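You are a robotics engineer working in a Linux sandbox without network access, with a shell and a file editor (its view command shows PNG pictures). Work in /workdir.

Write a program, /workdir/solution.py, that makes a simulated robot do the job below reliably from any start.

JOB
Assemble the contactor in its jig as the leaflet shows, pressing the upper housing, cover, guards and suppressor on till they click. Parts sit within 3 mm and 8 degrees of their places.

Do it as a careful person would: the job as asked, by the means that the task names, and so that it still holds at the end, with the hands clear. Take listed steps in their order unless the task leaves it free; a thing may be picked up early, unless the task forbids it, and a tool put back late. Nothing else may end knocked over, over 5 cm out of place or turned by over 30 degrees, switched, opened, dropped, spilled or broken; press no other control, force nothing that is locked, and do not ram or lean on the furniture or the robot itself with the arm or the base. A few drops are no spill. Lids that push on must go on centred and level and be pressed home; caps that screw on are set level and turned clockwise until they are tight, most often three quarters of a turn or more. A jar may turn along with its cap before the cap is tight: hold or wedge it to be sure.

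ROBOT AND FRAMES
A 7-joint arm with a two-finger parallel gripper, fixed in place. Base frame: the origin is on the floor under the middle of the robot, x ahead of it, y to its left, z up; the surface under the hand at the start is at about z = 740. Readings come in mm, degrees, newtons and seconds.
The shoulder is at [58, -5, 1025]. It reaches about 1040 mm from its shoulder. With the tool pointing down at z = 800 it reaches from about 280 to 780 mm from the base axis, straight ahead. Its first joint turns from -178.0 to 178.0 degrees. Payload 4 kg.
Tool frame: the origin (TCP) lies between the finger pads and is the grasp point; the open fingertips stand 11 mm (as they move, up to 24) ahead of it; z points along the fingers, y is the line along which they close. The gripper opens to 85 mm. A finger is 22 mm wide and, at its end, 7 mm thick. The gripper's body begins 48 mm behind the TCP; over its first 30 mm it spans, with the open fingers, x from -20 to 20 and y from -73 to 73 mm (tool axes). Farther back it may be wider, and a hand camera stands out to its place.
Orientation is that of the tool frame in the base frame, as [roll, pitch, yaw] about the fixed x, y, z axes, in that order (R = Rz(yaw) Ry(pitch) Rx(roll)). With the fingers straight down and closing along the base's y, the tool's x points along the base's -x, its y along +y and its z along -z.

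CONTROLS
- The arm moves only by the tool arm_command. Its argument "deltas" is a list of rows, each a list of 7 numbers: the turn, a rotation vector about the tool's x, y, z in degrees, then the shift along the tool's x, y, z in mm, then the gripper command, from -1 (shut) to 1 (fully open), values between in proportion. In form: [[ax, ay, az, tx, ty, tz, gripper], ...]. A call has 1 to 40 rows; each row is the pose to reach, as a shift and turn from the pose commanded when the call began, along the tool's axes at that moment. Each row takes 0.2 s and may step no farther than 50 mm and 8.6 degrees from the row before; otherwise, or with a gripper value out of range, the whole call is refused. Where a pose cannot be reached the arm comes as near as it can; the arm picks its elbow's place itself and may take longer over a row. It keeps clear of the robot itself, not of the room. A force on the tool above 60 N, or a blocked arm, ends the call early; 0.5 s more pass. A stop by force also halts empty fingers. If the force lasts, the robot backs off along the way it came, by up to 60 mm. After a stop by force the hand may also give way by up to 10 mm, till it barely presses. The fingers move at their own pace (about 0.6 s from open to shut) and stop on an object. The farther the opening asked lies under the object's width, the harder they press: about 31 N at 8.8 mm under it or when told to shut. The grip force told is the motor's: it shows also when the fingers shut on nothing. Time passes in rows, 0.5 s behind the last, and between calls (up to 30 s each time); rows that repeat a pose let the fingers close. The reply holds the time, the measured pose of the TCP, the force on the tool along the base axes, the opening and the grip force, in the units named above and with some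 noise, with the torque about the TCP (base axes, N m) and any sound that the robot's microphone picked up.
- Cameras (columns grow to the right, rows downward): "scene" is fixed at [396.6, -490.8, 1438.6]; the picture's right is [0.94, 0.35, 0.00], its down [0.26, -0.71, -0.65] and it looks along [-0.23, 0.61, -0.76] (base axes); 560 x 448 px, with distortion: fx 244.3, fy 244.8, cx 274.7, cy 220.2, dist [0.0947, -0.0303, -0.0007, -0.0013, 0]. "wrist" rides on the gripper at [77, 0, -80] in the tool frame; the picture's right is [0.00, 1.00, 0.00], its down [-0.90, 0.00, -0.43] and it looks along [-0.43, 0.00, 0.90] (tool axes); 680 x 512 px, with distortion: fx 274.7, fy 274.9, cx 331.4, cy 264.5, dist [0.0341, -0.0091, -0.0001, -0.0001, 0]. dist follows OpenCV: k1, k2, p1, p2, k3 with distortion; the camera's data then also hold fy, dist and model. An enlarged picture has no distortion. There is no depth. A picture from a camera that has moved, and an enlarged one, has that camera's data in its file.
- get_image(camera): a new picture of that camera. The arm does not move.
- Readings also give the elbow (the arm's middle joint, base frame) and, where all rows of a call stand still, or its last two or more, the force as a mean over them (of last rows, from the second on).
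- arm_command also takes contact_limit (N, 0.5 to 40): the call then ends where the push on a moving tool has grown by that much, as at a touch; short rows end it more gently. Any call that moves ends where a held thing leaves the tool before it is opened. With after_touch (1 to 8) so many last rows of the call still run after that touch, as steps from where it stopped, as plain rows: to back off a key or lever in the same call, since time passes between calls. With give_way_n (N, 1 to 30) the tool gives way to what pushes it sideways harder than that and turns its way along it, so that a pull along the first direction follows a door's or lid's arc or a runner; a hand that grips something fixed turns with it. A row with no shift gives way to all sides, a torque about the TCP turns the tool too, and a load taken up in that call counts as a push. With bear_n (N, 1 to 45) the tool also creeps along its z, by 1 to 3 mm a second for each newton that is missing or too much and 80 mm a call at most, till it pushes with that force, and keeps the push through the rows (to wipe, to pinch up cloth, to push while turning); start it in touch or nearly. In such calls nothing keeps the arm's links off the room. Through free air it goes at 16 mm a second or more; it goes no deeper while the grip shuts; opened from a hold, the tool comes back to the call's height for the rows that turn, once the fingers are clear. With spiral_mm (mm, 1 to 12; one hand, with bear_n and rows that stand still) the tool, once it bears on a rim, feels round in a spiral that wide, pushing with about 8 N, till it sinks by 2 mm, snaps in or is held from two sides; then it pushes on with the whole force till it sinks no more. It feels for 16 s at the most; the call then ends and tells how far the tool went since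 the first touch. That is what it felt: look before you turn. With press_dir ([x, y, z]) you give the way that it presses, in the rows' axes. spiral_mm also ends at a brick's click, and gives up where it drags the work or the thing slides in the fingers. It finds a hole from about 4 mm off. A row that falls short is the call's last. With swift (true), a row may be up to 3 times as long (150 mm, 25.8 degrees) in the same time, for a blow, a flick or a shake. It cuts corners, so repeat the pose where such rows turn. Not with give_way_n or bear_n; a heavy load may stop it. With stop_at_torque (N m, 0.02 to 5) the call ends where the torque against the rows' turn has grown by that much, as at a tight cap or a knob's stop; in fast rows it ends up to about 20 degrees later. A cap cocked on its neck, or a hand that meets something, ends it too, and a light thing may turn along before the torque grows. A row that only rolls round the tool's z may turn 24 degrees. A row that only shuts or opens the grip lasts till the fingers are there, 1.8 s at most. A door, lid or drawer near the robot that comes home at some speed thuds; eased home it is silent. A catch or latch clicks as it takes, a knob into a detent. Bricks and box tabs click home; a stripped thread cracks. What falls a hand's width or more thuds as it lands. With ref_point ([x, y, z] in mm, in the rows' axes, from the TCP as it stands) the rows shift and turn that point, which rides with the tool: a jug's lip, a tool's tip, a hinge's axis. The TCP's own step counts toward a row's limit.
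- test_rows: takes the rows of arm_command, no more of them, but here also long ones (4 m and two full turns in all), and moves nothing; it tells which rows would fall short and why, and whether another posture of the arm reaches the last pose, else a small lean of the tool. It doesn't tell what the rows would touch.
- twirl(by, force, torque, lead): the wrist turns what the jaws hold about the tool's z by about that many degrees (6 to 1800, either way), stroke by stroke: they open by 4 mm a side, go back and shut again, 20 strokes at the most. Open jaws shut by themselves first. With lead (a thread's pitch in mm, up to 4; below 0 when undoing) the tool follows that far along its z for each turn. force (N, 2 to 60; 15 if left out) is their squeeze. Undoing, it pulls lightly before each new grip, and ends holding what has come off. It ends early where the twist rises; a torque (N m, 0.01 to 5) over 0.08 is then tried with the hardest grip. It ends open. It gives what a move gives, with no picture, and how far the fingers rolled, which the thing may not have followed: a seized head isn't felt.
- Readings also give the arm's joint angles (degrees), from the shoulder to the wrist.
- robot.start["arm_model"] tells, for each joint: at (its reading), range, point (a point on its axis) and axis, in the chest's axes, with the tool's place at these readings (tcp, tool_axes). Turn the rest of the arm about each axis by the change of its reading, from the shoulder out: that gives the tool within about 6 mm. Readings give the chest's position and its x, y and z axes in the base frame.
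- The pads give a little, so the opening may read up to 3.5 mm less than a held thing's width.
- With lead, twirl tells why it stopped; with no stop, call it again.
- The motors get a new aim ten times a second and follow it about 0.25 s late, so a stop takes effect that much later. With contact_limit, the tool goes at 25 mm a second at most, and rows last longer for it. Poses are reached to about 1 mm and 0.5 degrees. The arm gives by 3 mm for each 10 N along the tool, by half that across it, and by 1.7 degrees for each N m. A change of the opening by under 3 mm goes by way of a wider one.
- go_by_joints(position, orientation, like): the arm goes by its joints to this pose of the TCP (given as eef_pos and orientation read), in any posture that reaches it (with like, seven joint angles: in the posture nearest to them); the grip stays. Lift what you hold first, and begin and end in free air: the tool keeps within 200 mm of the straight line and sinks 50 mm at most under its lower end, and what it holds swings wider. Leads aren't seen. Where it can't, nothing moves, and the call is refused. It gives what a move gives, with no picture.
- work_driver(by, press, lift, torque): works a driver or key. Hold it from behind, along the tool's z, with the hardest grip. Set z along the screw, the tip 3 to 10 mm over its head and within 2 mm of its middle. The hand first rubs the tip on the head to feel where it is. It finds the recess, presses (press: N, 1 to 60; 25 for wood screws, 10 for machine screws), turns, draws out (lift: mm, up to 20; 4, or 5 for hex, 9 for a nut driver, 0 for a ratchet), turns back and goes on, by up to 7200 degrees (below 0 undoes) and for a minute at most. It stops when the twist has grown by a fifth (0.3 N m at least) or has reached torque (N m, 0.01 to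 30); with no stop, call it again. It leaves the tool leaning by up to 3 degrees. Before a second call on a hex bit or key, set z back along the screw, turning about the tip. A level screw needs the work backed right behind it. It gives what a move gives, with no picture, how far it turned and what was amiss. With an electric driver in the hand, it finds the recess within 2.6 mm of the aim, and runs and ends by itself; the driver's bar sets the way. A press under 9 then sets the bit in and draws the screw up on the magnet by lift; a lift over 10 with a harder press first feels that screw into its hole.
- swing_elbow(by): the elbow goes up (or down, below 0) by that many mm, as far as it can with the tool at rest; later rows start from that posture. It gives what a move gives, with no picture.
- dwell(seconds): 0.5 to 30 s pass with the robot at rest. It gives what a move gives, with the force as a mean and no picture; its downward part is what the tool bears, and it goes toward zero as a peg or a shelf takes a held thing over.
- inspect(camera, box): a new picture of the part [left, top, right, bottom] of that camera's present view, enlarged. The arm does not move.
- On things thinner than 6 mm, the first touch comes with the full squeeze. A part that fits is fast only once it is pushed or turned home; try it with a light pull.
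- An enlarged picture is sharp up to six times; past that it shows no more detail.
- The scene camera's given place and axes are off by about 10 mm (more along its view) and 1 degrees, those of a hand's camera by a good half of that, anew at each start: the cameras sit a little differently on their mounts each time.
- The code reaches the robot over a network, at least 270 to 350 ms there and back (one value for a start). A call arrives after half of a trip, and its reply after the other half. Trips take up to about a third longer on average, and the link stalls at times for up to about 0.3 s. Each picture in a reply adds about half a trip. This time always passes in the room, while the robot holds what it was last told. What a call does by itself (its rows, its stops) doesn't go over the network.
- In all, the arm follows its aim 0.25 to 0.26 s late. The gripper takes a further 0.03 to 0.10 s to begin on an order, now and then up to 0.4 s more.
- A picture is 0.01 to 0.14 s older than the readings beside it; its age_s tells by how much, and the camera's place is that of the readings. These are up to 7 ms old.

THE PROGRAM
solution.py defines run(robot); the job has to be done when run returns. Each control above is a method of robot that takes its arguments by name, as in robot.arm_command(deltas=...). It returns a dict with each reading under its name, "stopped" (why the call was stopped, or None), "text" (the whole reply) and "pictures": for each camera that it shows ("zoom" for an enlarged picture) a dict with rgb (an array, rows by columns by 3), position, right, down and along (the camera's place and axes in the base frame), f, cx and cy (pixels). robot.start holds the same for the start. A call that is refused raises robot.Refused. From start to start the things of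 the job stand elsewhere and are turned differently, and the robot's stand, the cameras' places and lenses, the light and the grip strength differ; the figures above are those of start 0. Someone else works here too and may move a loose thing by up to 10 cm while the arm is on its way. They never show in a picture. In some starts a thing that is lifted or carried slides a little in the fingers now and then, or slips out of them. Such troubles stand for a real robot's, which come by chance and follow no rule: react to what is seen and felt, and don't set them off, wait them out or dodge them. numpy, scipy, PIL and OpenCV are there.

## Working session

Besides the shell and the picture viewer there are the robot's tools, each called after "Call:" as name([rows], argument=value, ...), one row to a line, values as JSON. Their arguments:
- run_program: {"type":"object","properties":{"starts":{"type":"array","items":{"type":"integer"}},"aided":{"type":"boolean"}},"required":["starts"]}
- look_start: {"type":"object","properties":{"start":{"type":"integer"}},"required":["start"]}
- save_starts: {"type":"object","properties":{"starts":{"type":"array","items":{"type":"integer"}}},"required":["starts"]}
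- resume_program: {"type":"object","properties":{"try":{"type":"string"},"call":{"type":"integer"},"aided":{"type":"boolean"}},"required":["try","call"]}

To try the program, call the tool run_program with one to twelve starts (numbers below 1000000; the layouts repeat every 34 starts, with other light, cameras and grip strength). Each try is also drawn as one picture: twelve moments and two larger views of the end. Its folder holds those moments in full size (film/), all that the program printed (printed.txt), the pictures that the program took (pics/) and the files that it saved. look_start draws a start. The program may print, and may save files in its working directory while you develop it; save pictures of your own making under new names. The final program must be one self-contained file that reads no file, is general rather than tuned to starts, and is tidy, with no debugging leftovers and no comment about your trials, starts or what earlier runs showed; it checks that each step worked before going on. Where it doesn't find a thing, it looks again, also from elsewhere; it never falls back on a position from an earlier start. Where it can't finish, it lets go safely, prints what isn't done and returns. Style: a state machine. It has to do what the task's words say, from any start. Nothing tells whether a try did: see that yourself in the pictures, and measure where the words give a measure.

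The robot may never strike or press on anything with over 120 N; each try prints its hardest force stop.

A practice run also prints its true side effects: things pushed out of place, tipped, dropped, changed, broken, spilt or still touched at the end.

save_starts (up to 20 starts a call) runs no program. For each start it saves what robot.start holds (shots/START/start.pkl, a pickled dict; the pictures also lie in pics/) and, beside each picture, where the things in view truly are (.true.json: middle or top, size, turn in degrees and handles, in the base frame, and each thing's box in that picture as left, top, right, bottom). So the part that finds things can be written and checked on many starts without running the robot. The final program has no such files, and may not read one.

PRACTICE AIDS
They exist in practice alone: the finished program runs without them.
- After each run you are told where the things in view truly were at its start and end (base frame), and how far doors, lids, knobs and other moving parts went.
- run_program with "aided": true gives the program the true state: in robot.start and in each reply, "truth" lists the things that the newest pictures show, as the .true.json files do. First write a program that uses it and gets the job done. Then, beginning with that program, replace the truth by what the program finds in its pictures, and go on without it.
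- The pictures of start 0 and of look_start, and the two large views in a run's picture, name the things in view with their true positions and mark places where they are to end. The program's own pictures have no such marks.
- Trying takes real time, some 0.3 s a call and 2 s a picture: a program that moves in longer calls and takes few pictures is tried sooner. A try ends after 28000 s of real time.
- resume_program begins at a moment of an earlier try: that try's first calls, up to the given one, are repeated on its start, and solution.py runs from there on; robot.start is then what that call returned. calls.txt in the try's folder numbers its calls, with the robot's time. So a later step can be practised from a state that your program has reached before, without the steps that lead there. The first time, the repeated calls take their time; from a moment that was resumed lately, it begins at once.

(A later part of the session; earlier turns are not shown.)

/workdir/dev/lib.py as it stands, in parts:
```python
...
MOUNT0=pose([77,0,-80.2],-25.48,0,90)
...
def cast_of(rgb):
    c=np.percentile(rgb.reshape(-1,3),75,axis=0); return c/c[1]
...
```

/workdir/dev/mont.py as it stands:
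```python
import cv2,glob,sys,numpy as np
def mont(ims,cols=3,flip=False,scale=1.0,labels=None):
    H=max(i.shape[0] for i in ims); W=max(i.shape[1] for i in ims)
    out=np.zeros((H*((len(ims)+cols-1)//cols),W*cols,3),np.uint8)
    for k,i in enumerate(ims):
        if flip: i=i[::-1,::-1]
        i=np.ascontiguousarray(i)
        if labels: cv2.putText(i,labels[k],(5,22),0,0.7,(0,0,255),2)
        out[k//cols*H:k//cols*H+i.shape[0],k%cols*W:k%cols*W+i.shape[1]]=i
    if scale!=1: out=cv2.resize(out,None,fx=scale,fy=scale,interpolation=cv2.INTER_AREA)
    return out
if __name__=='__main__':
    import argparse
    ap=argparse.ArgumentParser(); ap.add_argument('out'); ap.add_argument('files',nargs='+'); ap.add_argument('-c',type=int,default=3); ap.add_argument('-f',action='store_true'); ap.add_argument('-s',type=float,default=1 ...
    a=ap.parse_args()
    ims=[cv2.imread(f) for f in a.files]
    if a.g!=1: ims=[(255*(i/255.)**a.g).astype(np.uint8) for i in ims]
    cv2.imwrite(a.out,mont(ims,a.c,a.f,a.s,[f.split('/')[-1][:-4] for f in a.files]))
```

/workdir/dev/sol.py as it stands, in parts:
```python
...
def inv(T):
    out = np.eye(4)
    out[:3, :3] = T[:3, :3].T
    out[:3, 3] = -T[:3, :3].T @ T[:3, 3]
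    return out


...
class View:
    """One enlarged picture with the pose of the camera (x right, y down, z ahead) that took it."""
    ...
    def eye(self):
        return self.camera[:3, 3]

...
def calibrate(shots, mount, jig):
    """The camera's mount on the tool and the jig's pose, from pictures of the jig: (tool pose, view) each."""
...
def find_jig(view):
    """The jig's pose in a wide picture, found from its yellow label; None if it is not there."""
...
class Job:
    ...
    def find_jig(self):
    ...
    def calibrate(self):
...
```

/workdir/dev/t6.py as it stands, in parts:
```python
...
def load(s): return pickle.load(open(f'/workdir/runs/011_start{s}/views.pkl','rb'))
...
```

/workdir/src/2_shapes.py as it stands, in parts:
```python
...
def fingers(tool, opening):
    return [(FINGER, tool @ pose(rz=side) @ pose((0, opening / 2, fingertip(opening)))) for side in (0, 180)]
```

View /workdir/runs/031_start23/film.png

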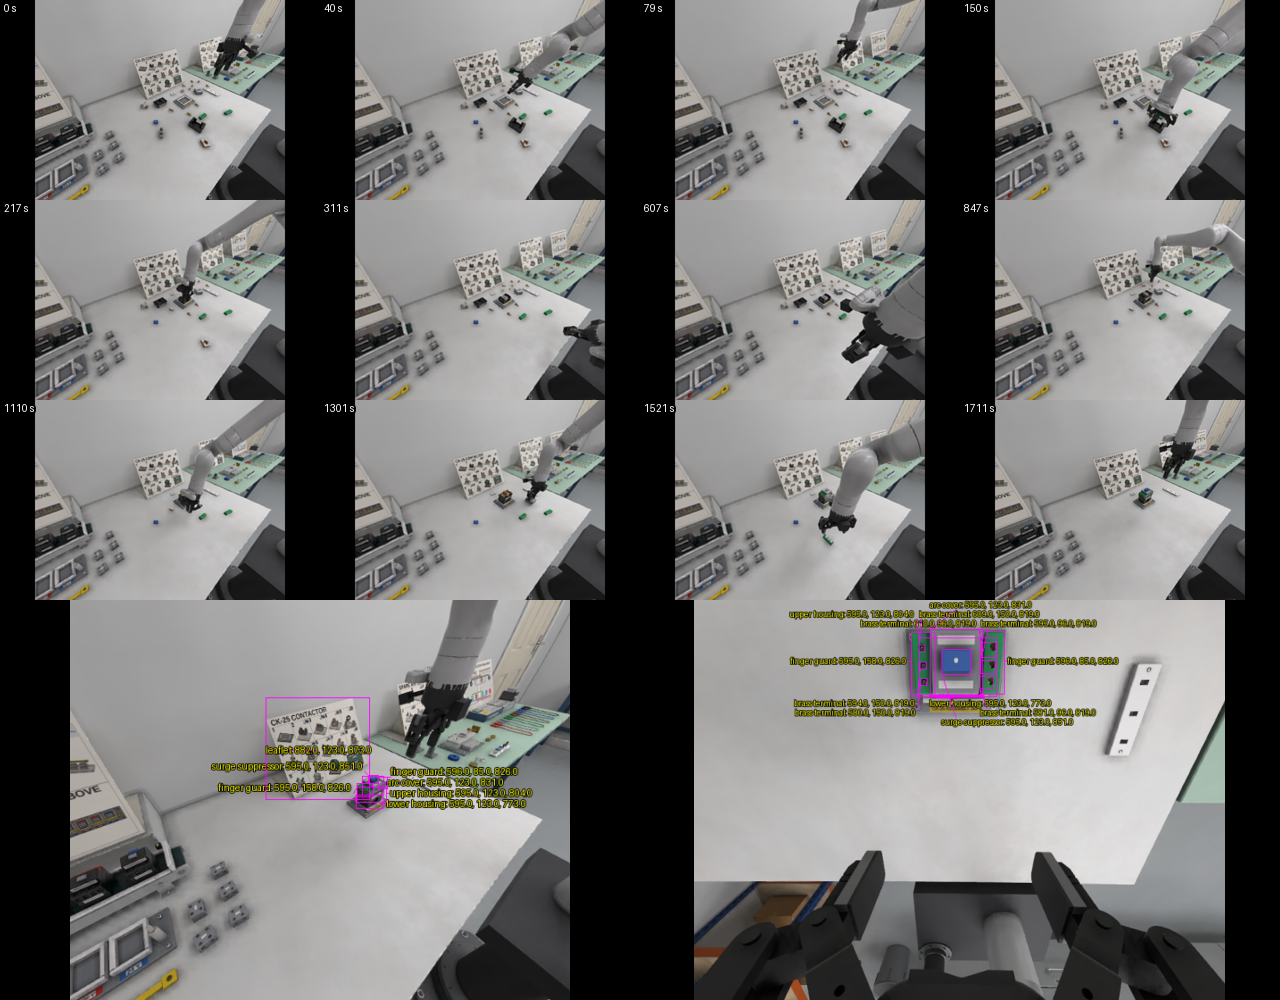

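```bash
cd /workdir/runs/031_start23/pics; python /workdir/dev/mont.py /tmp/m.png 667_zoom.png 683_zoom.png 699_zoom.png 702_zoom.png 710_zoom.png 720_zoom.png -c 3 -s 0.9; ls | sort -n | tail -40 | grep png | tr '\n' ' '; cat 699_zoom.json
```

```text
584_zoom.png 587_zoom.png 596_zoom.png 606_zoom.png 609_zoom.png 619_zoom.png 623_zoom.png 626_zoom.png 630_zoom.png 644_zoom.png 648_zoom.png 652_zoom.png 667_zoom.png 670_zoom.png 674_zoom.png 683_zoom.png 699_zoom.png 702_zoom.png 710_zoom.png 720_zoom.png {"position": [600.7, 161.1, 979.5], "right": [0.9983, -0.0084, -0.0572], "down": [0.0193, -0.8844, 0.4663], "along": [-0.0545, -0.4666, -0.8827], "f": 1643.1, "cx": 273.7, "cy": 301.2, "age_s": 0.021}
```

View /tmp/m.png

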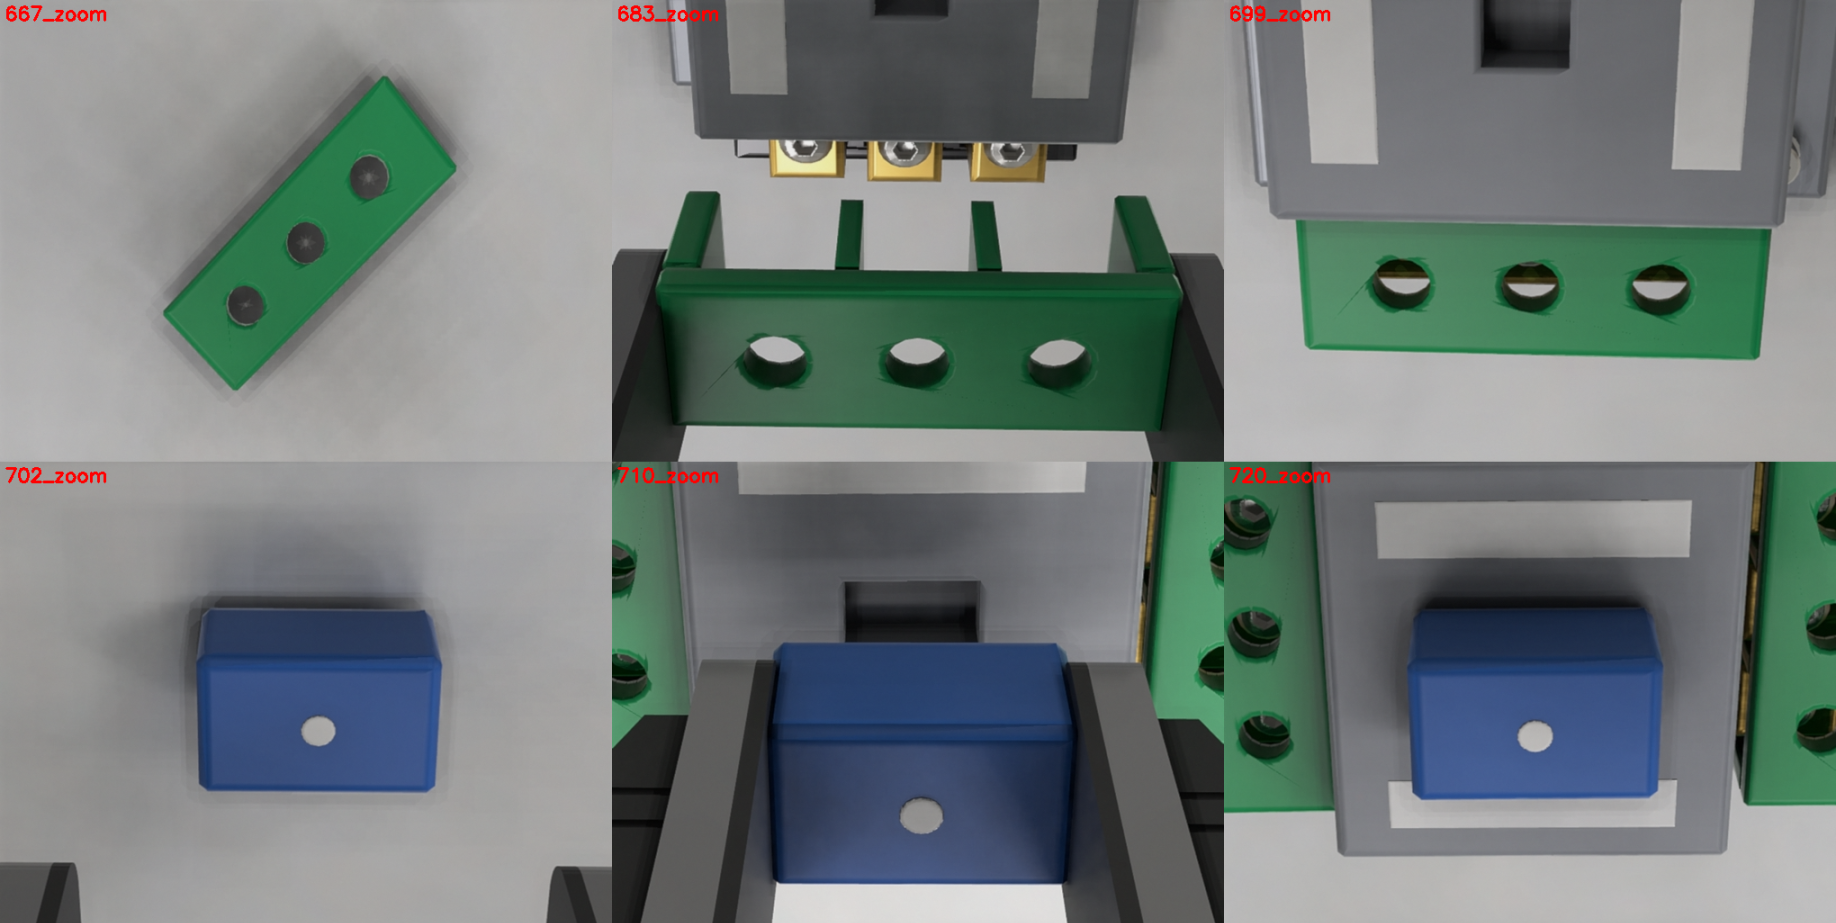

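```bash
cd /workdir; awk '/== CHOOSE step 16/{f=1} /== CHOOSE step 18/{f=0} f' runs/030_start72/log.txt | cut -c1-210; for r in runs/030_* runs/02[2467]_*; do awk -v r=$r '/^== /{s=$4} (s==16||s==17)&&/^host moved/{print r, s, $0} (s==16||s==17)&&/^(seated|held)/{print "      ",$0}' $r/log.txt; done | cut -c1-200 | head -120
```

```text
== CHOOSE step 16 guard (1721s)
== MEASURE step 16 guard (1723s)
   515 t1322 arm5  [138.61 -29.57  76.94] r[179.8   0.1  -4.9] F [0.2, 0.1, 1.0] w 68.4 g0 
   517 inspect [271, 227, 396, 321]
relocated guard 0.72 [ 565.31 -160.33  740.06] r[-0.  -0.  84.8] moved [-0.3   0.17 -0.15] 
== PICK step 16 guard (1731s)
plan close y w54 ahead [ 0.  0. -1.] cam [-1.  0.  0.] tip [-3.75  0.    7.2 ] open 68 final True gap 0.0 cost 2.9
   518 t1326 arm1  [137.51 -29.87  76.54] r[-179.8    0.1   -5.3] F [0.7, 0.1, 0.6] w 68.4 g0 
   519 t1331 arm22 {'contact_limit': 4} [136.61 -30.37  38.44] r[-179.9    0.1   -5.3] F [0.1, 0.11, -0.1] w 68.4 g0 
   520 t1332 arm3  [136.71 -30.17  38.54] r[-179.9    0.1   -5.3] F [0.08, 0.08, 0.21] w 68.4 g0 
   521 t1334 arm8 {'contact_limit': 4} [137.81 -29.47  26.74] r[-179.9    0.1   -4.8] F [-0.05, 0.22, -0.07] w 68.4 g0 
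   522 t1336 arm1  [137.61 -29.57  27.14] r[179.8  -0.2  -4.7] F [-0.22, 0.06, 0.42] w 54.0 g30 
   523 t1338 arm4  part [-168.31   30.65  -55.98] r[ 0.1  0.1 -5.1] F [-0.28, 0.48, 0.27] w 54.0 g30 
== AIM step 16 guard (1743s)
   524 t1344 arm22  part [-40.38   9.18  40.97] r[  0.    0.1 138.5] F [0.1, -0.6, 0.1] w 54.0 g29 
   525 t1346 arm7  part [ 1.09  1.08 40.67] r[   0.     0.2 -179.9] F [1.1, -0.8, 0.6] w 54.0 g30 
   527 inspect [266, 251, 408, 357]
held (True, False) slid [ 0.36 -0.1   0.01] [ 0.11 -0.41 -0.1 ] grade 0.77 (was 0.66) 
host moved [ 0.06 -0.12 -0.01] r[-0.   0.  -0.1] seat [-35.18   0.05  75.62] r[   0.1    0.1 -179.7]
== INSERT step 16 guard (1757s)
   528 t1350 arm3  part [-0.09  0.48 40.77] r[   0.    -0.2 -179.7] F [-0.11, -0.13, -0.14] w 54.0 g29 
   529 t1354 arm16 {'contact_limit': 4} part [ 0.27 -0.6  12.98] r[ -0.1  -0.2 179.8] F [0.39, -0.08, -0.08] w 54.0 g30 
   530 t1355 arm3  part [-0.04  0.11 13.35] r[  0.1   0.2 179.8] F [-0.13, 0.15, 0.02] w 54.0 g30 
   531 t1358 arm10 {'contact_limit': 5} part [-0.01 -0.02  0.86] r[  0.1  -0.  179.8] F [-0.4, -0.4, 1.1] w 54.0 g30 heard: snap | stopped in row 9: the force on the tool changed by as much as was asked; the co
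== PRESS step 16 guard (1772s)
== RELEASE step 16 guard (1772s)
   532 t1359 arm1  [-38.89   0.14 103.44] r[179.9  -0.2 180. ] F [0.18, -0.09, 0.05] w 59.6 g0 
   534 t1365 arm20 {'contact_limit': 2.5} [-38.99   0.74 138.04] r[179.9  -0.2 180. ] F [-0.2, 0.17, -0.07] w 59.6 g0 
== CHECK step 16 guard (1779s)
   535 t1366 arm1  [-38.99  -0.26 163.14] r[179.8  -0.2 180. ] F [-0.1, 0.5, 0.7] w 85.5 g0 
   537 inspect [278, 224, 391, 309]
seated guard 0.76 off [-0.52  0.05 -0.04] r[ -0.   -0.  179.5] in jig [-34.66  -0.    75.58] r[-0.1 -0.1 -0.2] 
== CHOOSE step 17 guard (1784s)
== MEASURE step 17 guard (1785s)
   538 t1373 arm10  [ 209.3  -199.28   74.74] r[-179.8   -0.4  141.3] F [0.6, -1.0, -0.4] w 67.7 g0 
   540 inspect [266, 225, 402, 328]
relocated guard 0.74 [ 392.22 -239.54  739.95] r[ 0.   0.  51.4] moved [ 0.04  0.16 -0.24] 
== PICK step 17 guard (1792s)
plan close y w54 ahead [ 0.  0. -1.] cam [ 1. -0. -0.] tip [3.75 0.   7.2 ] open 68 final True gap 0.0 cost 2.8
   541 t1376 arm1  [ 210.39 -200.48   76.74] r[179.7  -0.1 141.4] F [0.6, -0.7, 1.0] w 67.7 g0 
   542 t1382 arm22 {'contact_limit': 4} [ 210.09 -200.38   38.54] r[179.9   0.4 141.4] F [0.1, -0.19, -0.15] w 67.7 g0 
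   543 t1384 arm8 {'contact_limit': 4} [ 209.59 -200.88   27.34] r[-179.7   -0.3  141.4] F [-0.04, -0.12, -0.03] w 67.7 g0 
   544 t1386 arm1  [ 209.69 -200.78   27.54] r[-179.8   -0.2  141.4] F [-0.06, 0.27, -0.05] w 54.0 g30 
   545 t1388 arm4  part [-175.6   204.28  -57.31] r[  0.2  -0.2 -38.9] F [-0.3, -0.05, 0.11] w 54.0 g30 
== AIM step 17 guard (1805s)
   546 t1393 arm23  part [ 0.31 -1.15 39.71] r[  -0.1   -0.  -180. ] F [-0.1, 0.1, -0.6] w 54.0 g30 
   548 inspect [266, 249, 407, 355]
held (True, False) slid [-0.12 -0.09  0.  ] [-0.21 -0.4   0.12] grade 0.74 (was 0.73) 
host moved [-0.02 -0.3  -0.02] r[-0.  -0.   0.2] seat [35.84  0.69 75.77] r[   0.1    0.1 -179.5]
== INSERT step 17 guard (1816s)
   549 t1397 arm3  part [-0.36  0.25 40.09] r[  0.   -0.1 179.7] F [-0.08, 0.26, -0.27] w 54.0 g30 
   550 t1401 arm16 {'contact_limit': 4} part [ 0.09  0.15 13.2 ] r[ -0.1  -0.1 179.7] F [0.04, 0.02, -0.4] w 54.0 g30 
   551 t1404 arm10 {'contact_limit': 5} part [ 0.31 -0.13  0.31] r[  0.    0.1 179.7] F [-0.8, 0.17, 2.71] w 54.0 g30 heard: snap
== PRESS step 17 guard (1830s)
== RELEASE step 17 guard (1830s)
   552 t1405 arm1  [ 39.21   0.64 102.54] r[-179.9   -0.7    0.8] F [-0.55, 0.06, 0.64] w 60.0 g0 
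   554 t1411 arm20 {'contact_limit': 2.5} [ 39.41   0.24 136.34] r[-179.9   -0.7    0.8] F [-0.1, -0.16, 0.18] w 60.0 g0 
== CHECK step 17 guard (1838s)
   555 t1412 arm1  [ 40.31   0.14 162.64] r[-179.9   -0.7    0.8] F [0.5, 0.4, 0.0] w 84.8 g0 
   557 inspect [277, 226, 391, 311]
seated guard 0.71 off [0.13 0.29 0.06] r[ -0.1   0.  179.8] in jig [35.71  0.4  75.83] r[-0.2 -0.1  0.2] 
       held (True, False) slid [0.36 0.08 0.  ] [ 0.13 -0.9  -0.06] grade 0.77 (was 0.67) 
runs/030_start71 16 host moved [0.04 0.26 0.  ] r[-0.  -0.   0.1] seat [-35.81   0.17  75.63] r[  0.2   0.4 179.8]
       seated guard 0.77 off [-0.6  -0.18  0.03] r[-0.   0.  -0.3] in jig [-35.21   0.35  75.67] r[  0.2   0.4 179.5] 
       held (True, False) slid [-0.07  0.1  -0.  ] [ 0.02 -0.24  0.04] grade 0.84 (was 0.82) 
runs/030_start71 17 host moved [0. 0. 0.] r[0. 0. 0.] seat [35.19 -0.07 76.08] r[  0.2   0.4 179.8]
       seated guard 0.84 off [ 0.29 -0.23 -0.06] r[   0.     0.1 -179.9] in jig [34.9   0.16 76.02] r[-0.2 -0.3 -0.1] 
       held (True, False) slid [ 0.36 -0.1   0.01] [ 0.11 -0.41 -0.1 ] grade 0.77 (was 0.66) 
runs/030_start72 16 host moved [ 0.06 -0.12 -0.01] r[-0.   0.  -0.1] seat [-35.18   0.05  75.62] r[   0.1    0.1 -179.7]
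       seated guard 0.76 off [-0.52  0.05 -0.04] r[ -0.   -0.  179.5] in jig [-34.66  -0.    75.58] r[-0.1 -0.1 -0.2] 
       held (True, False) slid [-0.12 -0.09  0.  ] [-0.21 -0.4   0.12] grade 0.74 (was 0.73) 
runs/030_start72 17 host moved [-0.02 -0.3  -0.02] r[-0.  -0.   0.2] seat [35.84  0.69 75.77] r[   0.1    0.1 -179.5]
       seated guard 0.71 off [0.13 0.29 0.06] r[ -0.1   0.  179.8] in jig [35.71  0.4  75.83] r[-0.2 -0.1  0.2] 
       held (True, False) slid [0.22 0.06 0.01] [ 0.36 -0.14 -0.17] grade 0.83 (was 0.77) 
runs/030_start74 16 host moved [0. 0. 0.] r[0. 0. 0.] seat [35.66  0.53 75.84] r[-0.1 -0.   0.2]
       seated guard 0.86 off [-0.   -0.1  -0.01] r[   0.    -0.1 -179.7] in jig [35.66  0.43 75.83] r[   0.1   -0.1 -179.6] 
       held (True, False) slid [-0.1   0.08  0.01] [ 0.26  0.52 -0.01] grade 0.79 (was 0.75) 
runs/030_start74 17 host moved [ 0.21 -0.13 -0.01] r[ 0.  -0.   0.1] seat [-35.13   0.19  75.82] r[-0.1 -0.   0.3]
       seated guard 0.83 off [ 0.02 -0.06 -0.04] r[ 0.  -0.1  0.2] in jig [-35.11   0.14  75.79] r[-0.  -0.1  0.5] 
       held (True, False) slid [0.27 0.05 0.01] [ 0.11 -0.14 -0.03] grade 0.83 (was 0.76) 
runs/030_start76 16 host moved [0. 0. 0.] r[0. 0. 0.] seat [35.45  0.04 75.82] r[-0.2 -0.1  0.1]
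       seated guard 0.85 off [ 0.16  0.25 -0.02] r[0.  0.1 0.1] in jig [35.61  0.29 75.8 ] r[-0.2  0.   0.2] 
       held (True, False) slid [ 0.07  0.04 -0.  ] [-0.06 -0.22  0.02] grade 0.76 (was 0.75) 
runs/030_start76 17 host moved [ 0.24  0.25 -0.  ] r[-0.   0.  -0.1] seat [-35.31   0.2   75.73] r[-0.2 -0.1  0. ]
       seated guard 0.76 off [0.38 0.08 0.03] r[ 0.  -0.1 -0.1] in jig [-34.93   0.28  75.76] r[-0.2 -0.2 -0.1] 
       held (True, False) slid [-0.3   0.05 -0.01] [ 0.26 -0.52 -0.18] grade 0.80 (was 0.75) 
runs/030_start77 16 host moved [ 0.04 -0.18 -0.01] r[-0.   0.  -0.1] seat [-35.65   0.02  75.84] r[  -0.     0.  -179.8]
       seated guard 0.80 off [-0.22 -0.31  0.04] r[-0.   0.  -0.6] in jig [-35.43   0.33  75.88] r[ -0.1   0.1 179.6] 
       held (True, False) slid [0.01 0.09 0.  ] [-0.07  0.03 -0.08] grade 0.84 (was 0.83) 
runs/030_start77 17 host moved [0. 0. 0.] r[0. 0. 0.] seat [35.35  0.21 75.87] r[  -0.     0.  -179.8]
       seated guard 0.85 off [ 0.21 -0.35 -0.02] r[ 0.  -0.1  0.3] in jig [35.14  0.56 75.85] r[  -0.    -0.  -179.5] 
       held (True, False) slid [0.06 0.01 0.  ] [-0.21 -0.53  0.12] grade 0.77 (was 0.75) 
runs/030_start79 16 host moved [-0.2   0.12 -0.01] r[-0.  0.  0.] seat [-35.3    0.51  75.82] r[ -0.   -0.1 179.7]
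       seated guard 0.76 off [-0.36 -0.24 -0.05] r[ -0.   -0.1 179.5] in jig [-34.94   0.75  75.77] r[ 0.  -0.  -0.8] 
       held (True, False) slid [-0.13  0.03  0.  ] [-0.01  0.3   0.  ] grade 0.79 (was 0.76) 
runs/030_start79 17 host moved [ 0.16  0.04 -0.01] r[ 0.  -0.   0.1] seat [35.54  0.12 75.74] r[ -0.   -0.1 179.8]
       seated guard 0.81 off [ 0.17 -0.19 -0.1 ] r[ 0.  -0.1 -0.3] in jig [35.37  0.32 75.64] r[ -0.   -0.1 179.5] 
       held True slid [-0.46  0.12 -0.01] [-0.23 -0.53  0.17] grade 0.80 (was 0.70) truth none
runs/022_start0 16 host moved [ 0.21  0.25 -0.  ] r[ 0.  -0.   0.2] seat [-35.2    0.22  75.8 ] r[   0.1    0.  -179.8]
       seated guard 0.80 off [-0.19 -0.25 -0.06] r[   0.     0.1 -179.6] in jig [-35.     0.47  75.74] r[-0.1  0.1  0.6] truth none
       held True slid [-0.2   0.14 -0.01] [-0.03 -0.36  0.08] grade 0.84 (was 0.81) truth none
runs/022_start0 17 host moved [0. 0. 0.] r[0. 0. 0.] seat [35.8   0.48 75.81] r[   0.1    0.  -179.8]
       seated guard 0.86 off [ 0.32 -0.26  0.01] r[  -0.     0.  -179.6] in jig [35.48  0.73 75.83] r[-0.1  0.   0.6] truth none
       held True slid [0.07 0.06 0.01] [0.05 0.13 0.  ] grade 0.78 (was 0.77) truth none
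runs/022_start1 16 host moved [0. 0. 0.] r[0. 0. 0.] seat [-34.88   0.81  75.58] r[ -0.1   0.1 179.6]
       seated guard 0.78 off [0.2  0.19 0.03] r[-0.   0.  -0.1] in jig [-35.09   0.62  75.61] r[ -0.1   0.2 179.4] truth none
       held True slid [0.79 0.01 0.01] [-0.   -0.61 -0.17] grade 0.81 (was 0.57) truth none
       held True slid [0.04 0.07 0.  ] [-0.11 -0.32  0.05] grade 0.74 (was 0.72) truth none
runs/022_start1 17 host moved [-0.03 -0.13 -0.02] r[ 0.  -0.   0.1] seat [36.15  0.39 75.74] r[ -0.1   0.1 179.6]
       seated guard 0.69 off [0.7  0.18 0.07] r[  -0.1    0.1 -179.9] in jig [35.45  0.21 75.81] r[ 0.  -0.  -0.3] truth none
       held True slid [ 0.47 -0.12  0.01] [-0.14 -0.    0.12] grade 0.82 (was 0.66) truth-est [ 0.44 -0.21 -1.04] yaw 0.4 tilt 0
runs/022_start10 16 host moved [0. 0. 0.] r[0. 0. 0.] seat [35.4   0.53 75.93] r[ 0.1 -0.3 -0.2]
       seated guard 0.84 off [ 0.04  0.1  -0.03] r[-0.   0.1  0.3] in jig [35.45  0.63 75.9 ] r[ 0.1 -0.2  0.1] truth-est [-0.6   0.12 -0.01] yaw -0.1 tilt 0
       held True slid [ 0.04 -0.09  0.01] [-0.21 -0.08  0.26] grade 0.77 (was 0.76) truth-est [  0.23 -71.51 -40.04] yaw 0.3 tilt 0
runs/022_start10 17 host moved [ 0.34 -0.33 -0.01] r[ 0.  -0.   0.2] seat [-35.26   0.47  75.57] r[ 0.1 -0.3  0. ]
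       seated guard 0.81 off [ 0.    0.03 -0.01] r[ -0.    0.1 179.7] in jig [-35.25   0.51  75.56] r[ -0.1   0.3 179.7] truth-est [ -0.52 -70.6    0.33] yaw 0.3 tilt 0
       held True slid [-0.07 -0.47 -0.  ] [-0.01 -0.43  0.02] grade 0.79 (was 0.73) truth none
runs/022_start2 16 host moved [-0.16 -0.2  -0.  ] r[-0.   0.  -0.3] seat [-35.47  -0.15  75.83] r[  -0.     0.1 -179.7]
       seated guard 0.78 off [-0.72 -0.15 -0.04] r[-0.   0.  -0.3] in jig [-34.75   0.01  75.79] r[  -0.1    0.1 -180. ] truth none
       held True slid [-0.06 -0.46  0.  ] [-0.32  0.26  0.22] grade 0.83 (was 0.73) truth none
runs/022_start2 17 host moved [0. 0. 0.] r[0. 0. 0.] seat [35.53  0.21 75.96] r[  -0.     0.1 -179.7]
       seated guard 0.85 off [ 0.21 -0.3  -0.06] r[ 0.  -0.1  0.1] in jig [35.32  0.51 75.9 ] r[  -0.     0.  -179.6] truth none
       held True slid [-0.1   0.22  0.  ] [ 0.01 -0.41  0.07] grade 0.79 (was 0.76) truth none
runs/022_start5 16 host moved [ 0.28  0.27 -0.03] r[-0.  0.  0.] seat [-35.53   0.84  76.02] r[ -0.1  -0.1 179.8]
       seated guard 0.79 off [-0.42 -0.1  -0.02] r[   0.    -0.  -179.9] in jig [-35.11   0.94  76.  ] r[ 0.1  0.1 -0.1] truth none
       held True slid [-0.23  0.32 -0.  ] [ 0.08 -0.06  0.37] grade 0.73 (was 0.66) truth none
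       held True slid [-0.46  0.25 -0.  ] [ 0.22  0.73 -0.03] grade 0.80 (was 0.65) truth none
       held True slid [-0.35  0.19 -0.01] [ 0.28 -0.77 -0.03] grade 0.76 (was 0.69) truth none
runs/022_start5 17 host moved [-0.19  0.12 -0.02] r[-0.  -0.   0.1] seat [35.66  0.47 75.87] r[ -0.1  -0.1 179.9]
       seated guard 0.71 off [0.13 0.19 0.01] r[ 0.   0.1 -0.2] in jig [35.52  0.28 75.88] r[ -0.   -0.1 179.7] truth none
       held (True, False) slid [-0.02  0.01  0.  ] [ 0.04 -0.47  0.06] grade 0.79 (was 0.79) truth none
runs/024_start13 16 host moved [ 0.24  0.25 -0.01] r[-0.  0.  0.] seat [-35.22   0.43  75.87] r[  -0.   -0. -180.]
       seated guard 0.78 off [-0.39 -0.12 -0.05] r[-0.   0.  -0.2] in jig [-34.83   0.55  75.82] r[ -0.1   0.  179.8] truth none
       held (True, False) slid [ 0.    0.11 -0.  ] [-0.12 -0.3  -0.07] grade 0.84 (was 0.82) truth none
       held (True, False) slid [-0.04  0.07  0.  ] [ 0.04 -0.35 -0.05] grade 0.83 (was 0.83) truth none
runs/024_start13 17 host moved [0. 0. 0.] r[0. 0. 0.] seat [35.78  0.43 75.86] r[  -0.   -0. -180.]
       seated guard 0.84 off [ 0.08 -0.04 -0.03] r[ 0.  -0.1  0.6] in jig [35.7   0.47 75.83] r[   0.    -0.1 -179.4] truth none
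       held (True, False) slid [-0.2  -0.04 -0.  ] [0.03 0.02 0.03] grade 0.84 (was 0.79) truth none
runs/024_start6 16 host moved [0. 0. 0.] r[0. 0. 0.] seat [34.84  0.28 75.72] r[-0.2 -0.1 -0. ]
       seated guard 0.84 off [0.12 0.11 0.04] r[ -0.   -0.1 179.7] in jig [34.97  0.39 75.77] r[  0.2   0.1 179.7] truth none
       held (True, False) slid [-0.21 -0.04 -0.  ] [-0.16 -0.02  0.05] grade 0.79 (was 0.74) truth none
runs/024_start6 17 host moved [ 0.19  0.16 -0.01] r[-0.  -0.  -0.1] seat [-35.97   0.44  75.56] r[-0.2 -0.1 -0.1]
       seated guard 0.77 off [ 0.62 -0.1  -0.09] r[  -0.    -0.1 -179.8] in jig [-35.34   0.34  75.47] r[   0.2   -0.  -179.9] truth none
       held (True, False) slid [0.48 0.15 0.01] [ 0.01 -0.67 -0.04] grade 0.76 (was 0.60) truth none
runs/026_start14 16 host moved [ 0.1  -0.05  0.  ] r[ 0.  -0.   0.1] seat [35.97 -0.96 75.66] r[ 0.   0.2 -0.1]
       seated guard 0.72 off [-0.38  0.03  0.04] r[-0.   0.   0.1] in jig [35.58 -0.92 75.7 ] r[-0.   0.2  0.1] truth none
       held (True, False) slid [0.05 0.16 0.  ] [ 0.15 -0.6  -0.08] grade 0.82 (was 0.77) truth none
       held (True, False) slid [-0.38  0.11 -0.  ] [ 0.16 -0.51 -0.02] grade 0.77 (was 0.71) truth none
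runs/026_start14 17 host moved [-0.1   0.19 -0.01] r[ 0.  -0.  -0.1] seat [-35.13  -0.67  75.88] r[ 0.   0.2 -0.2]
       seated guard 0.78 off [ 0.16  0.28 -0.01] r[ -0.    0.1 179.6] in jig [-34.97  -0.39  75.88] r[ -0.   -0.  179.4] truth none
       held (True, False) slid [-0.04  0.14  0.  ] [-0.31 -0.02  0.25] grade 0.76 (was 0.72) truth none
runs/026_start15 16 host moved [ 0.16 -0.17 -0.01] r[ 0.   0.  -0.1] seat [-35.37   0.56  75.89] r[   0.1   -0.  -179.9]
       seated guard 0.76 off [-0.42  0.32 -0.02] r[  -0.    -0.1 -180. ] in jig [-34.94   0.24  75.87] r[-0.1 -0.1  0.1] truth none
       held (True, False) slid [-0.48  0.16  0.  ] [ 0.13  0.85 -0.11] grade 0.75 (was 0.60) truth none
       held (True, False) slid [-0.69  0.15 -0.01] [ 0.05 -0.31 -0.04] grade 0.73 (was 0.54) truth none
runs/026_start15 17 host moved [ 0.08  0.2  -0.01] r[-0.  -0.  -0.1] seat [35.55  0.5  75.87] r[   0.1   -0.  -180. ]
       seated guard 0.70 off [0.14 0.62 0.02] r[ -0.    0.  179.8] in jig [35.41 -0.12 75.9 ] r[-0.1  0.1 -0.2] truth none
       held (True, False) slid [0.2  0.09 0.01] [-0.02 -0.4  -0.09] grade 0.75 (was 0.72) truth none
runs/026_start16 16 host moved [-0.11  0.04 -0.01] r[0. 0. 0.] seat [-35.79   0.46  75.84] r[  0.    0.1 180. ]
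       seated guard 0.76 off [-0.31 -0.1   0.01] r[  0.   -0.1 180. ] in jig [-35.48   0.56  75.86] r[-0.  -0.2 -0. ] truth none
       held (True, False) slid [-0.01  0.09  0.  ] [ 0.17 -0.84 -0.16] grade 0.82 (was 0.80) truth none
       held (True, False) slid [ 0.01  0.05 -0.  ] [ 0.04 -0.38  0.03] grade 0.83 (was 0.82) truth none
runs/026_start16 17 host moved [0. 0. 0.] r[0. 0. 0.] seat [35.21  0.44 75.96] r[  0.    0.1 180. ]
       seated guard 0.84 off [ 0.42 -0.02 -0.05] r[  -0.     0.1 -179.8] in jig [34.79  0.46 75.91] r[-0.  -0.   0.2] truth none
       held (True, False) slid [-0.03  0.26  0.  ] [0.31 0.09 0.11] grade 0.72 (was 0.71) truth none
       held (True, False) slid [ 0.14 -0.06 -0.  ] [-0.05  0.88 -0.12] grade 0.84 (was 0.83) truth none
       held (True, False) slid [-0.03 -0.1   0.  ] [-0.15 -0.7   0.16] grade 0.78 (was 0.76) truth none
runs/026_start18 16 host moved [ 0.19  0.37 -0.02] r[-0.   0.   0.1] seat [-35.22   0.51  75.86] r[  0.1   0.2 179.8]
       seated guard 0.76 off [-0.71 -0.1   0.04] r[-0.   0.1 -0.3] in jig [-34.51   0.6   75.89] r[  0.1   0.3 179.6] truth none
       held (True, False) slid [-0.01 -0.09 -0.  ] [-0.07 -0.04  0.04] grade 0.78 (was 0.77) truth none
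       held (True, False) slid [ 0.03 -0.1  -0.  ] [ 0.09 -0.06  0.08] grade 0.84 (was 0.82) truth none
       held (True, False) slid [ 0.3  -0.09  0.  ] [-0.12 -0.27  0.1 ] grade 0.82 (was 0.73) truth none
runs/026_start18 17 host moved [0. 0. 0.] r[0. 0. 0.] seat [35.78  0.31 76.05] r[  0.1   0.2 179.8]
       seated guard 0.85 off [ 0.29 -0.16 -0.02] r[ 0.  -0.1  0.3] in jig [35.49  0.47 76.02] r[   0.1    0.1 -179.9] truth none
       held (True, False) slid [ 1.36 -0.07  0.02] [-0.22  1.1  -0.07] grade 0.72 (was 0.41) truth-est [  59.  -275.  -116.2] yaw -28.6 tilt 0
runs/026_start19 16 host moved [-0.16  0.24  0.01] r[ 0.  -0.   0.1] seat [-35.25   0.82  75.81] r[  0.1   0.1 179.8]
       held (False, False) slid [ 0.19 -0.01  0.  ] [ 0.13  0.78 -0.17] grade 0.33 (was 0.33) truth-est [  58.1 -272.2 -117.3] yaw -28.7 tilt 0
runs/026_start19 16 host moved [ 0.43  0.57 -0.02] r[-0.   0.   0.2] seat [-35.68   0.25  75.79] r[   0.1    0.1 -180. ]
       held (True, True) slid [-2.07 -0.08 -7.41] [ 0.18 -4.41 -0.04] grade 0.79 (was 0.26) truth-est [ 181.5 -438.4  -27.8] yaw 30.6 tilt 0
       held (True, False) slid [-0.2  -0.16 -0.  ] [ 0.01 -0.49  0.08] grade 0.76 (was 0.72) truth-est [  59.8 -272.6 -116.4] yaw -28.7 tilt 0
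runs/026_start19 16 host moved [ 0.21  0.02 -0.02] r[-0.  0. -0.] seat [-35.88   0.23  75.77] r[  0.1   0.1 180. ]
```

```bash
cd /workdir; cat > solution.py <<'E'
def run(robot):
    print(robot.start['text'][:900])
    r = robot.inspect(camera='wrist', box=[150, 100, 530, 420])
    t = r.get('truth'); t = t['things'] if isinstance(t, dict) else t
    for q in t:
        if any(k in q['name'] for k in ('guard', 'cover', 'upper')): print(q)
    g = -1
    for n in (10, 20, 32, 45):
        r = robot.arm_command(deltas=[[0, 0, 0, 0, 0, 0, g]] * 5, bear_n=n)
        print(n, r['eef_pos'], r.get('mean force'), [l for l in r['text'].splitlines() if 'heard' in l or 'stopped' in l])
    r = robot.arm_command(deltas=[[0, 0, 0, 0, 0, 0, g]] * 8, bear_n=2)
    print(r['eef_pos'], r.get('mean force'))
    for k in range(6):
        r = robot.arm_command(deltas=[[0, 0, 0, 0, 0, -1.5, g]] * 3, give_way_n=30)
        print('pull', r['eef_pos'], r.get('mean force'), [l for l in r['text'].splitlines() if 'heard' in l or 'stopped' in l])
E
```

```text
(no output)
```

Call:
resume_program(try="031_start23", call=630, aided=true)

```text
start 23: the program ran to its end; ended at 1645 s after 12 calls; force stops 0; side effects: none; picture: runs/032_start23/film.png
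truly, at the start (base frame, mm): lower housing middle [402.0, 234.0, 763.0], turned 11.0 degrees; magnet core middle [486.0, 431.0, 755.0], turned -39.0 degrees; copper coil middle [312.0, 283.0, 751.0], turned -115.0 degrees; return spring middle [694.0, 36.0, 747.0], turned 115.0 degrees; contact carrier middle [728.0, 395.0, 757.0], turned -146.0 degrees; brass terminal middle [702.0, -192.0, 748.0], turned -83.0 degrees; brass terminal middle [739.0, -33.0, 748.0], turned 36.0 degrees; brass terminal middle [485.0, 195.0, 748.0], turned 3.0 degrees; brass terminal middle [510.0, 81.0, 748.0], turned -12.0 degrees; brass terminal middle [608.0, -198.0, 748.0], turned 8.0 degrees; brass terminal middle [739.0, -149.0, 748.0], turned 2.0 degrees; contact bridge middle [690.0, -91.0, 751.0], turned -79.0 degrees; contact bridge middle [675.0, -38.0, 751.0], turned -56.0 degrees; contact bridge middle [585.0, 264.0, 751.0], turned 25.0 degrees; upper housing middle [683.0, 286.0, 758.0], turned 89.0 degrees; arc cover middle [602.0, -53.0, 755.0], turned -118.0 degrees
truly, at the end (base frame, mm): lower housing middle [594.0, 123.0, 773.0], turned -90.0 degrees; contact carrier middle [594.0, 123.0, 805.0], turned -90.0 degrees; brass terminal middle [702.0, -192.0, 748.0], turned -83.0 degrees; brass terminal middle [739.0, -33.0, 749.0], turned 37.0 degrees; brass terminal middle [485.0, 195.0, 748.0], turned 3.0 degrees; brass terminal middle [577.0, 85.0, 825.0], turned -94.0 degrees; brass terminal middle [606.0, 144.0, 825.0], turned 81.0 degrees; contact bridge middle [593.0, 248.0, 744.0], turned 25.0 degrees; upper housing middle [594.0, 123.0, 804.0], turned 90.0 degrees; arc cover middle [604.0, -50.0, 755.0], turned -118.0 degrees; finger guard middle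 [590.0, 135.0, 831.0], turned 93.0 degrees; finger guard middle [572.0, 26.0, 749.0], turned -21.0 degrees; surge suppressor middle [565.0, 411.0, 750.0], turned -123.0 degrees; leaflet middle [882.0, 123.0, 873.0], turned -90.0 degrees
clock: 1625.6
eef_pos: [638.4, 187.5, 829.0]
orientation: [178.5, -1.3, 135.8]
wrist_force: [0.8, 0.5, -0.7]
mean force: [0.07, 0.0, -0.03]
wrist_torque: [-0.02, 0.03, -0.02]
gripper_width: 0.2
grip_force: 18.6
joint angles: [-0.6, 57.7, -40.0, 66.2, 34.3, 66.5, 97.7]
elbow: [413.7, -11.9, 1254.9]
joints allow a turn about the tool's z of: [320.0, -90.0]
chest position: [-0.0, 0.0, 1024.6]
chest axes: [[1.0, 0.0, 0.0], [0.0, 1.0, 0.0], [0.0, 0.0, 1.0]]
{'name': 'upper housing', 'centre': [595.0, 123.0, 804.0], 'size': [90.0, 54.0, 36.0], 'yaw': 90.0, 'tilt': 0, 'foot_top_z': [786.0, 822.0]}
{'name': 'arc cover', 'centre': [604.0, -50.0, 755.0], 'size': [50.0, 54.0, 30.0], 'yaw': -118.0, 'tilt': 0, 'foot_top_z': [740.0, 770.0]}
10 [639.2, 188.9, 810.5] [0.62, 0.39, 1.1] []
20 [643.0, 191.1, 806.0] [4.09, 2.47, 12.75] []
32 [644.8, 193.8, 797.2] [5.64, 4.31, 23.69] []
45 [647.3, 197.5, 789.6] [8.44, 6.34, 35.44] []
[641.1, 193.9, 799.5] [9.58, 9.2, 14.12]
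pull [640.2, 192.6, 800.5] [2.82, 5.03, 7.48] []
pull [639.7, 191.8, 800.9] [2.17, 4.74, 6.22] []
pull [639.1, 191.8, 801.0] [1.25, 3.22, 5.21] []
pull [638.7, 191.8, 801.1] [0.32, 3.17, 3.5] []
pull [638.8, 188.4, 801.0] [-0.22, 0.75, 1.21] []
pull [638.9, 188.6, 802.3] [0.09, 0.03, -0.12] []
```

```bash
cd /workdir; cp dev/final_031.py solution.py; cd dev; export OMP_NUM_THREADS=1 OPENBLAS_NUM_THREADS=1; ls ../runs/031_start23/pics | sort -n | head -26 | tr '\n' ' '; cat ../runs/031_start23/pics/*0_wrist.json | head -3; ls ../runs/031_start23/pics | grep -v zoom; cat ../runs/031_start23/printed.txt; grep -c inspect ../runs/031_start23/calls.txt;  ls ../runs/031_start23/pics | grep -c zoom.png
```

```text
000_scene.json 000_scene.png 000_wrist.json 000_wrist.png 005_zoom.json 005_zoom.png 009_zoom.json 009_zoom.png 013_zoom.json 013_zoom.png 017_zoom.json 017_zoom.png 021_zoom.json 021_zoom.png 025_zoom.json 025_zoom.png 029_zoom.json 029_zoom.png 032_zoom.json 032_zoom.png 038_zoom.json 038_zoom.png 042_zoom.json 042_zoom.png 046_zoom.json 046_zoom.png {"position": [377.1, 69.2, 1108.3], "right": [-0.0005, 1.0, 0.0002], "down": [0.9031, 0.0003, 0.4295], "along": [0.4295, 0.0004, -0.9031], "f": 274.7, "cx": 331.4, "cy": 264.5, "fy": 274.9, "dist": [0.0341, -0.0091, -0.0001, -0.0001, 0], "model": "radial", "age_s": 0.019}000_scene.json
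000_scene.png
000_wrist.json
000_wrist.png
The contactor is assembled.
123
123
```

```bash
cd /workdir/dev; export OMP_NUM_THREADS=1 OPENBLAS_NUM_THREADS=1; cat > off.py <<'E'
# offline look at a run of the final build
from lib import *
import json
class Run:
    def __init__(s,run):
        s.d=f'/workdir/runs/{run}/pics/'; s.ns=sorted(int(os.path.basename(f).split('_')[0]) for f in glob.glob(s.d+'*_zoom.png'))
        s.mount=MOUNT0; s.cast=None; v=s.view(s.ns[0]); jig=find_jig(v)
        shots=[(s.view(n).tool,s.view(n)) for n in s.ns[1:8]]
        f=calibrate(shots,MOUNT0,jig); f=calibrate(shots,*f[:2]); s.mount,s.jig,s.res=f
    def view(s,n,width=85):
        j=json.load(open(s.d+'%03d_zoom.json'%n)); rgb=np.ascontiguousarray(cv2.imread(s.d+'%03d_zoom.png'%n)[...,::-1])
        C=np.eye(4); C[:3]=np.transpose([j[k] for k in ('right','down','along','position')]); C[:3,:3]=Rotation.from_matrix(C[:3,:3]).as_matrix()
        tool=C@inv(MOUNT0)
        if s.cast is None: s.cast=cast_of(rgb)
        v=View(dict(rgb=rgb,f=j['f'],cx=j['cx'],cy=j['cy']),tool@s.mount,s.cast,fingers(tool,width)); v.tool=tool; return v
    def j(s,T): 
        T=inv(s.jig)@T; return '%s r%s'%(T[:3,3],Rotation.from_matrix(T[:3,:3]).as_euler('xyz',degrees=True).round(1))
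E
cat > t60.py <<'E'
from off import *
R=Run('031_start23'); print(R.res,R.jig[:3,3])
for n in R.ns[-20:]: print(n,R.j(R.view(n).tool))
cv2.imwrite('/tmp/m.png',mont([R.view(n).rgb[...,::-1] for n in R.ns[-20:-4]],4,scale=0.6,labels=[str(n) for n in R.ns[-20:-4]]))
E
python t60.py
```

```text
0.2795777841285634 [594.19 123.62 740.44]
584 [ -0.01   0.85 164.32] r[179.2   0.1  89.7]
587 [ -19.33 -167.49   77.27] r[179.9   0.2  89.7]
596 [-38.98   0.59 142.36] r[-179.9    0.1  179.8]
606 [-39.25   1.23 162.58] r[-179.9    0.2 -179.7]
609 [ 141.49 -252.15   76.09] r[-180.     0.2   80.4]
619 [  90.6  -179.03  280.6 ] r[-179.9   -9.5   90. ]
623 [ 106.72 -225.73  123.75] r[-179.8    0.1   93.6]
626 [  88.11 -151.86  111.02] r[179.8  -0.   13.4]
630 [ 111.59 -143.05  111.06] r[179.9   0.1 173.1]
644 [-155.46 -271.69  122.65] r[-179.8   -0.   136.9]
648 [-220.04 -231.87  110.53] r[179.8   0.1  57. ]
652 [-209.81 -209.19  110.16] r[-180.    -0.2 -143.2]
667 [-157.61 -270.59  124.53] r[179.8  -0.  137. ]
670 [-225.17 -232.06  110.44] r[-179.9    0.2   57.4]
674 [-213.16 -208.29  111.56] r[-180.     0.1 -142.9]
683 [ 38.95   1.34 142.68] r[ 180.     0.4 -179.7]
699 [ 42.72   1.4  162.24] r[-176.7    2.4  179.6]
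702 [-289.08  -28.62   83.18] r[-179.9    0.2   56.6]
710 [  0.27  -1.74 149.12] r[179.5  -0.1  89.7]
720 [ -0.64  -1.   179.84] r[179.6   0.9  89.7]
```

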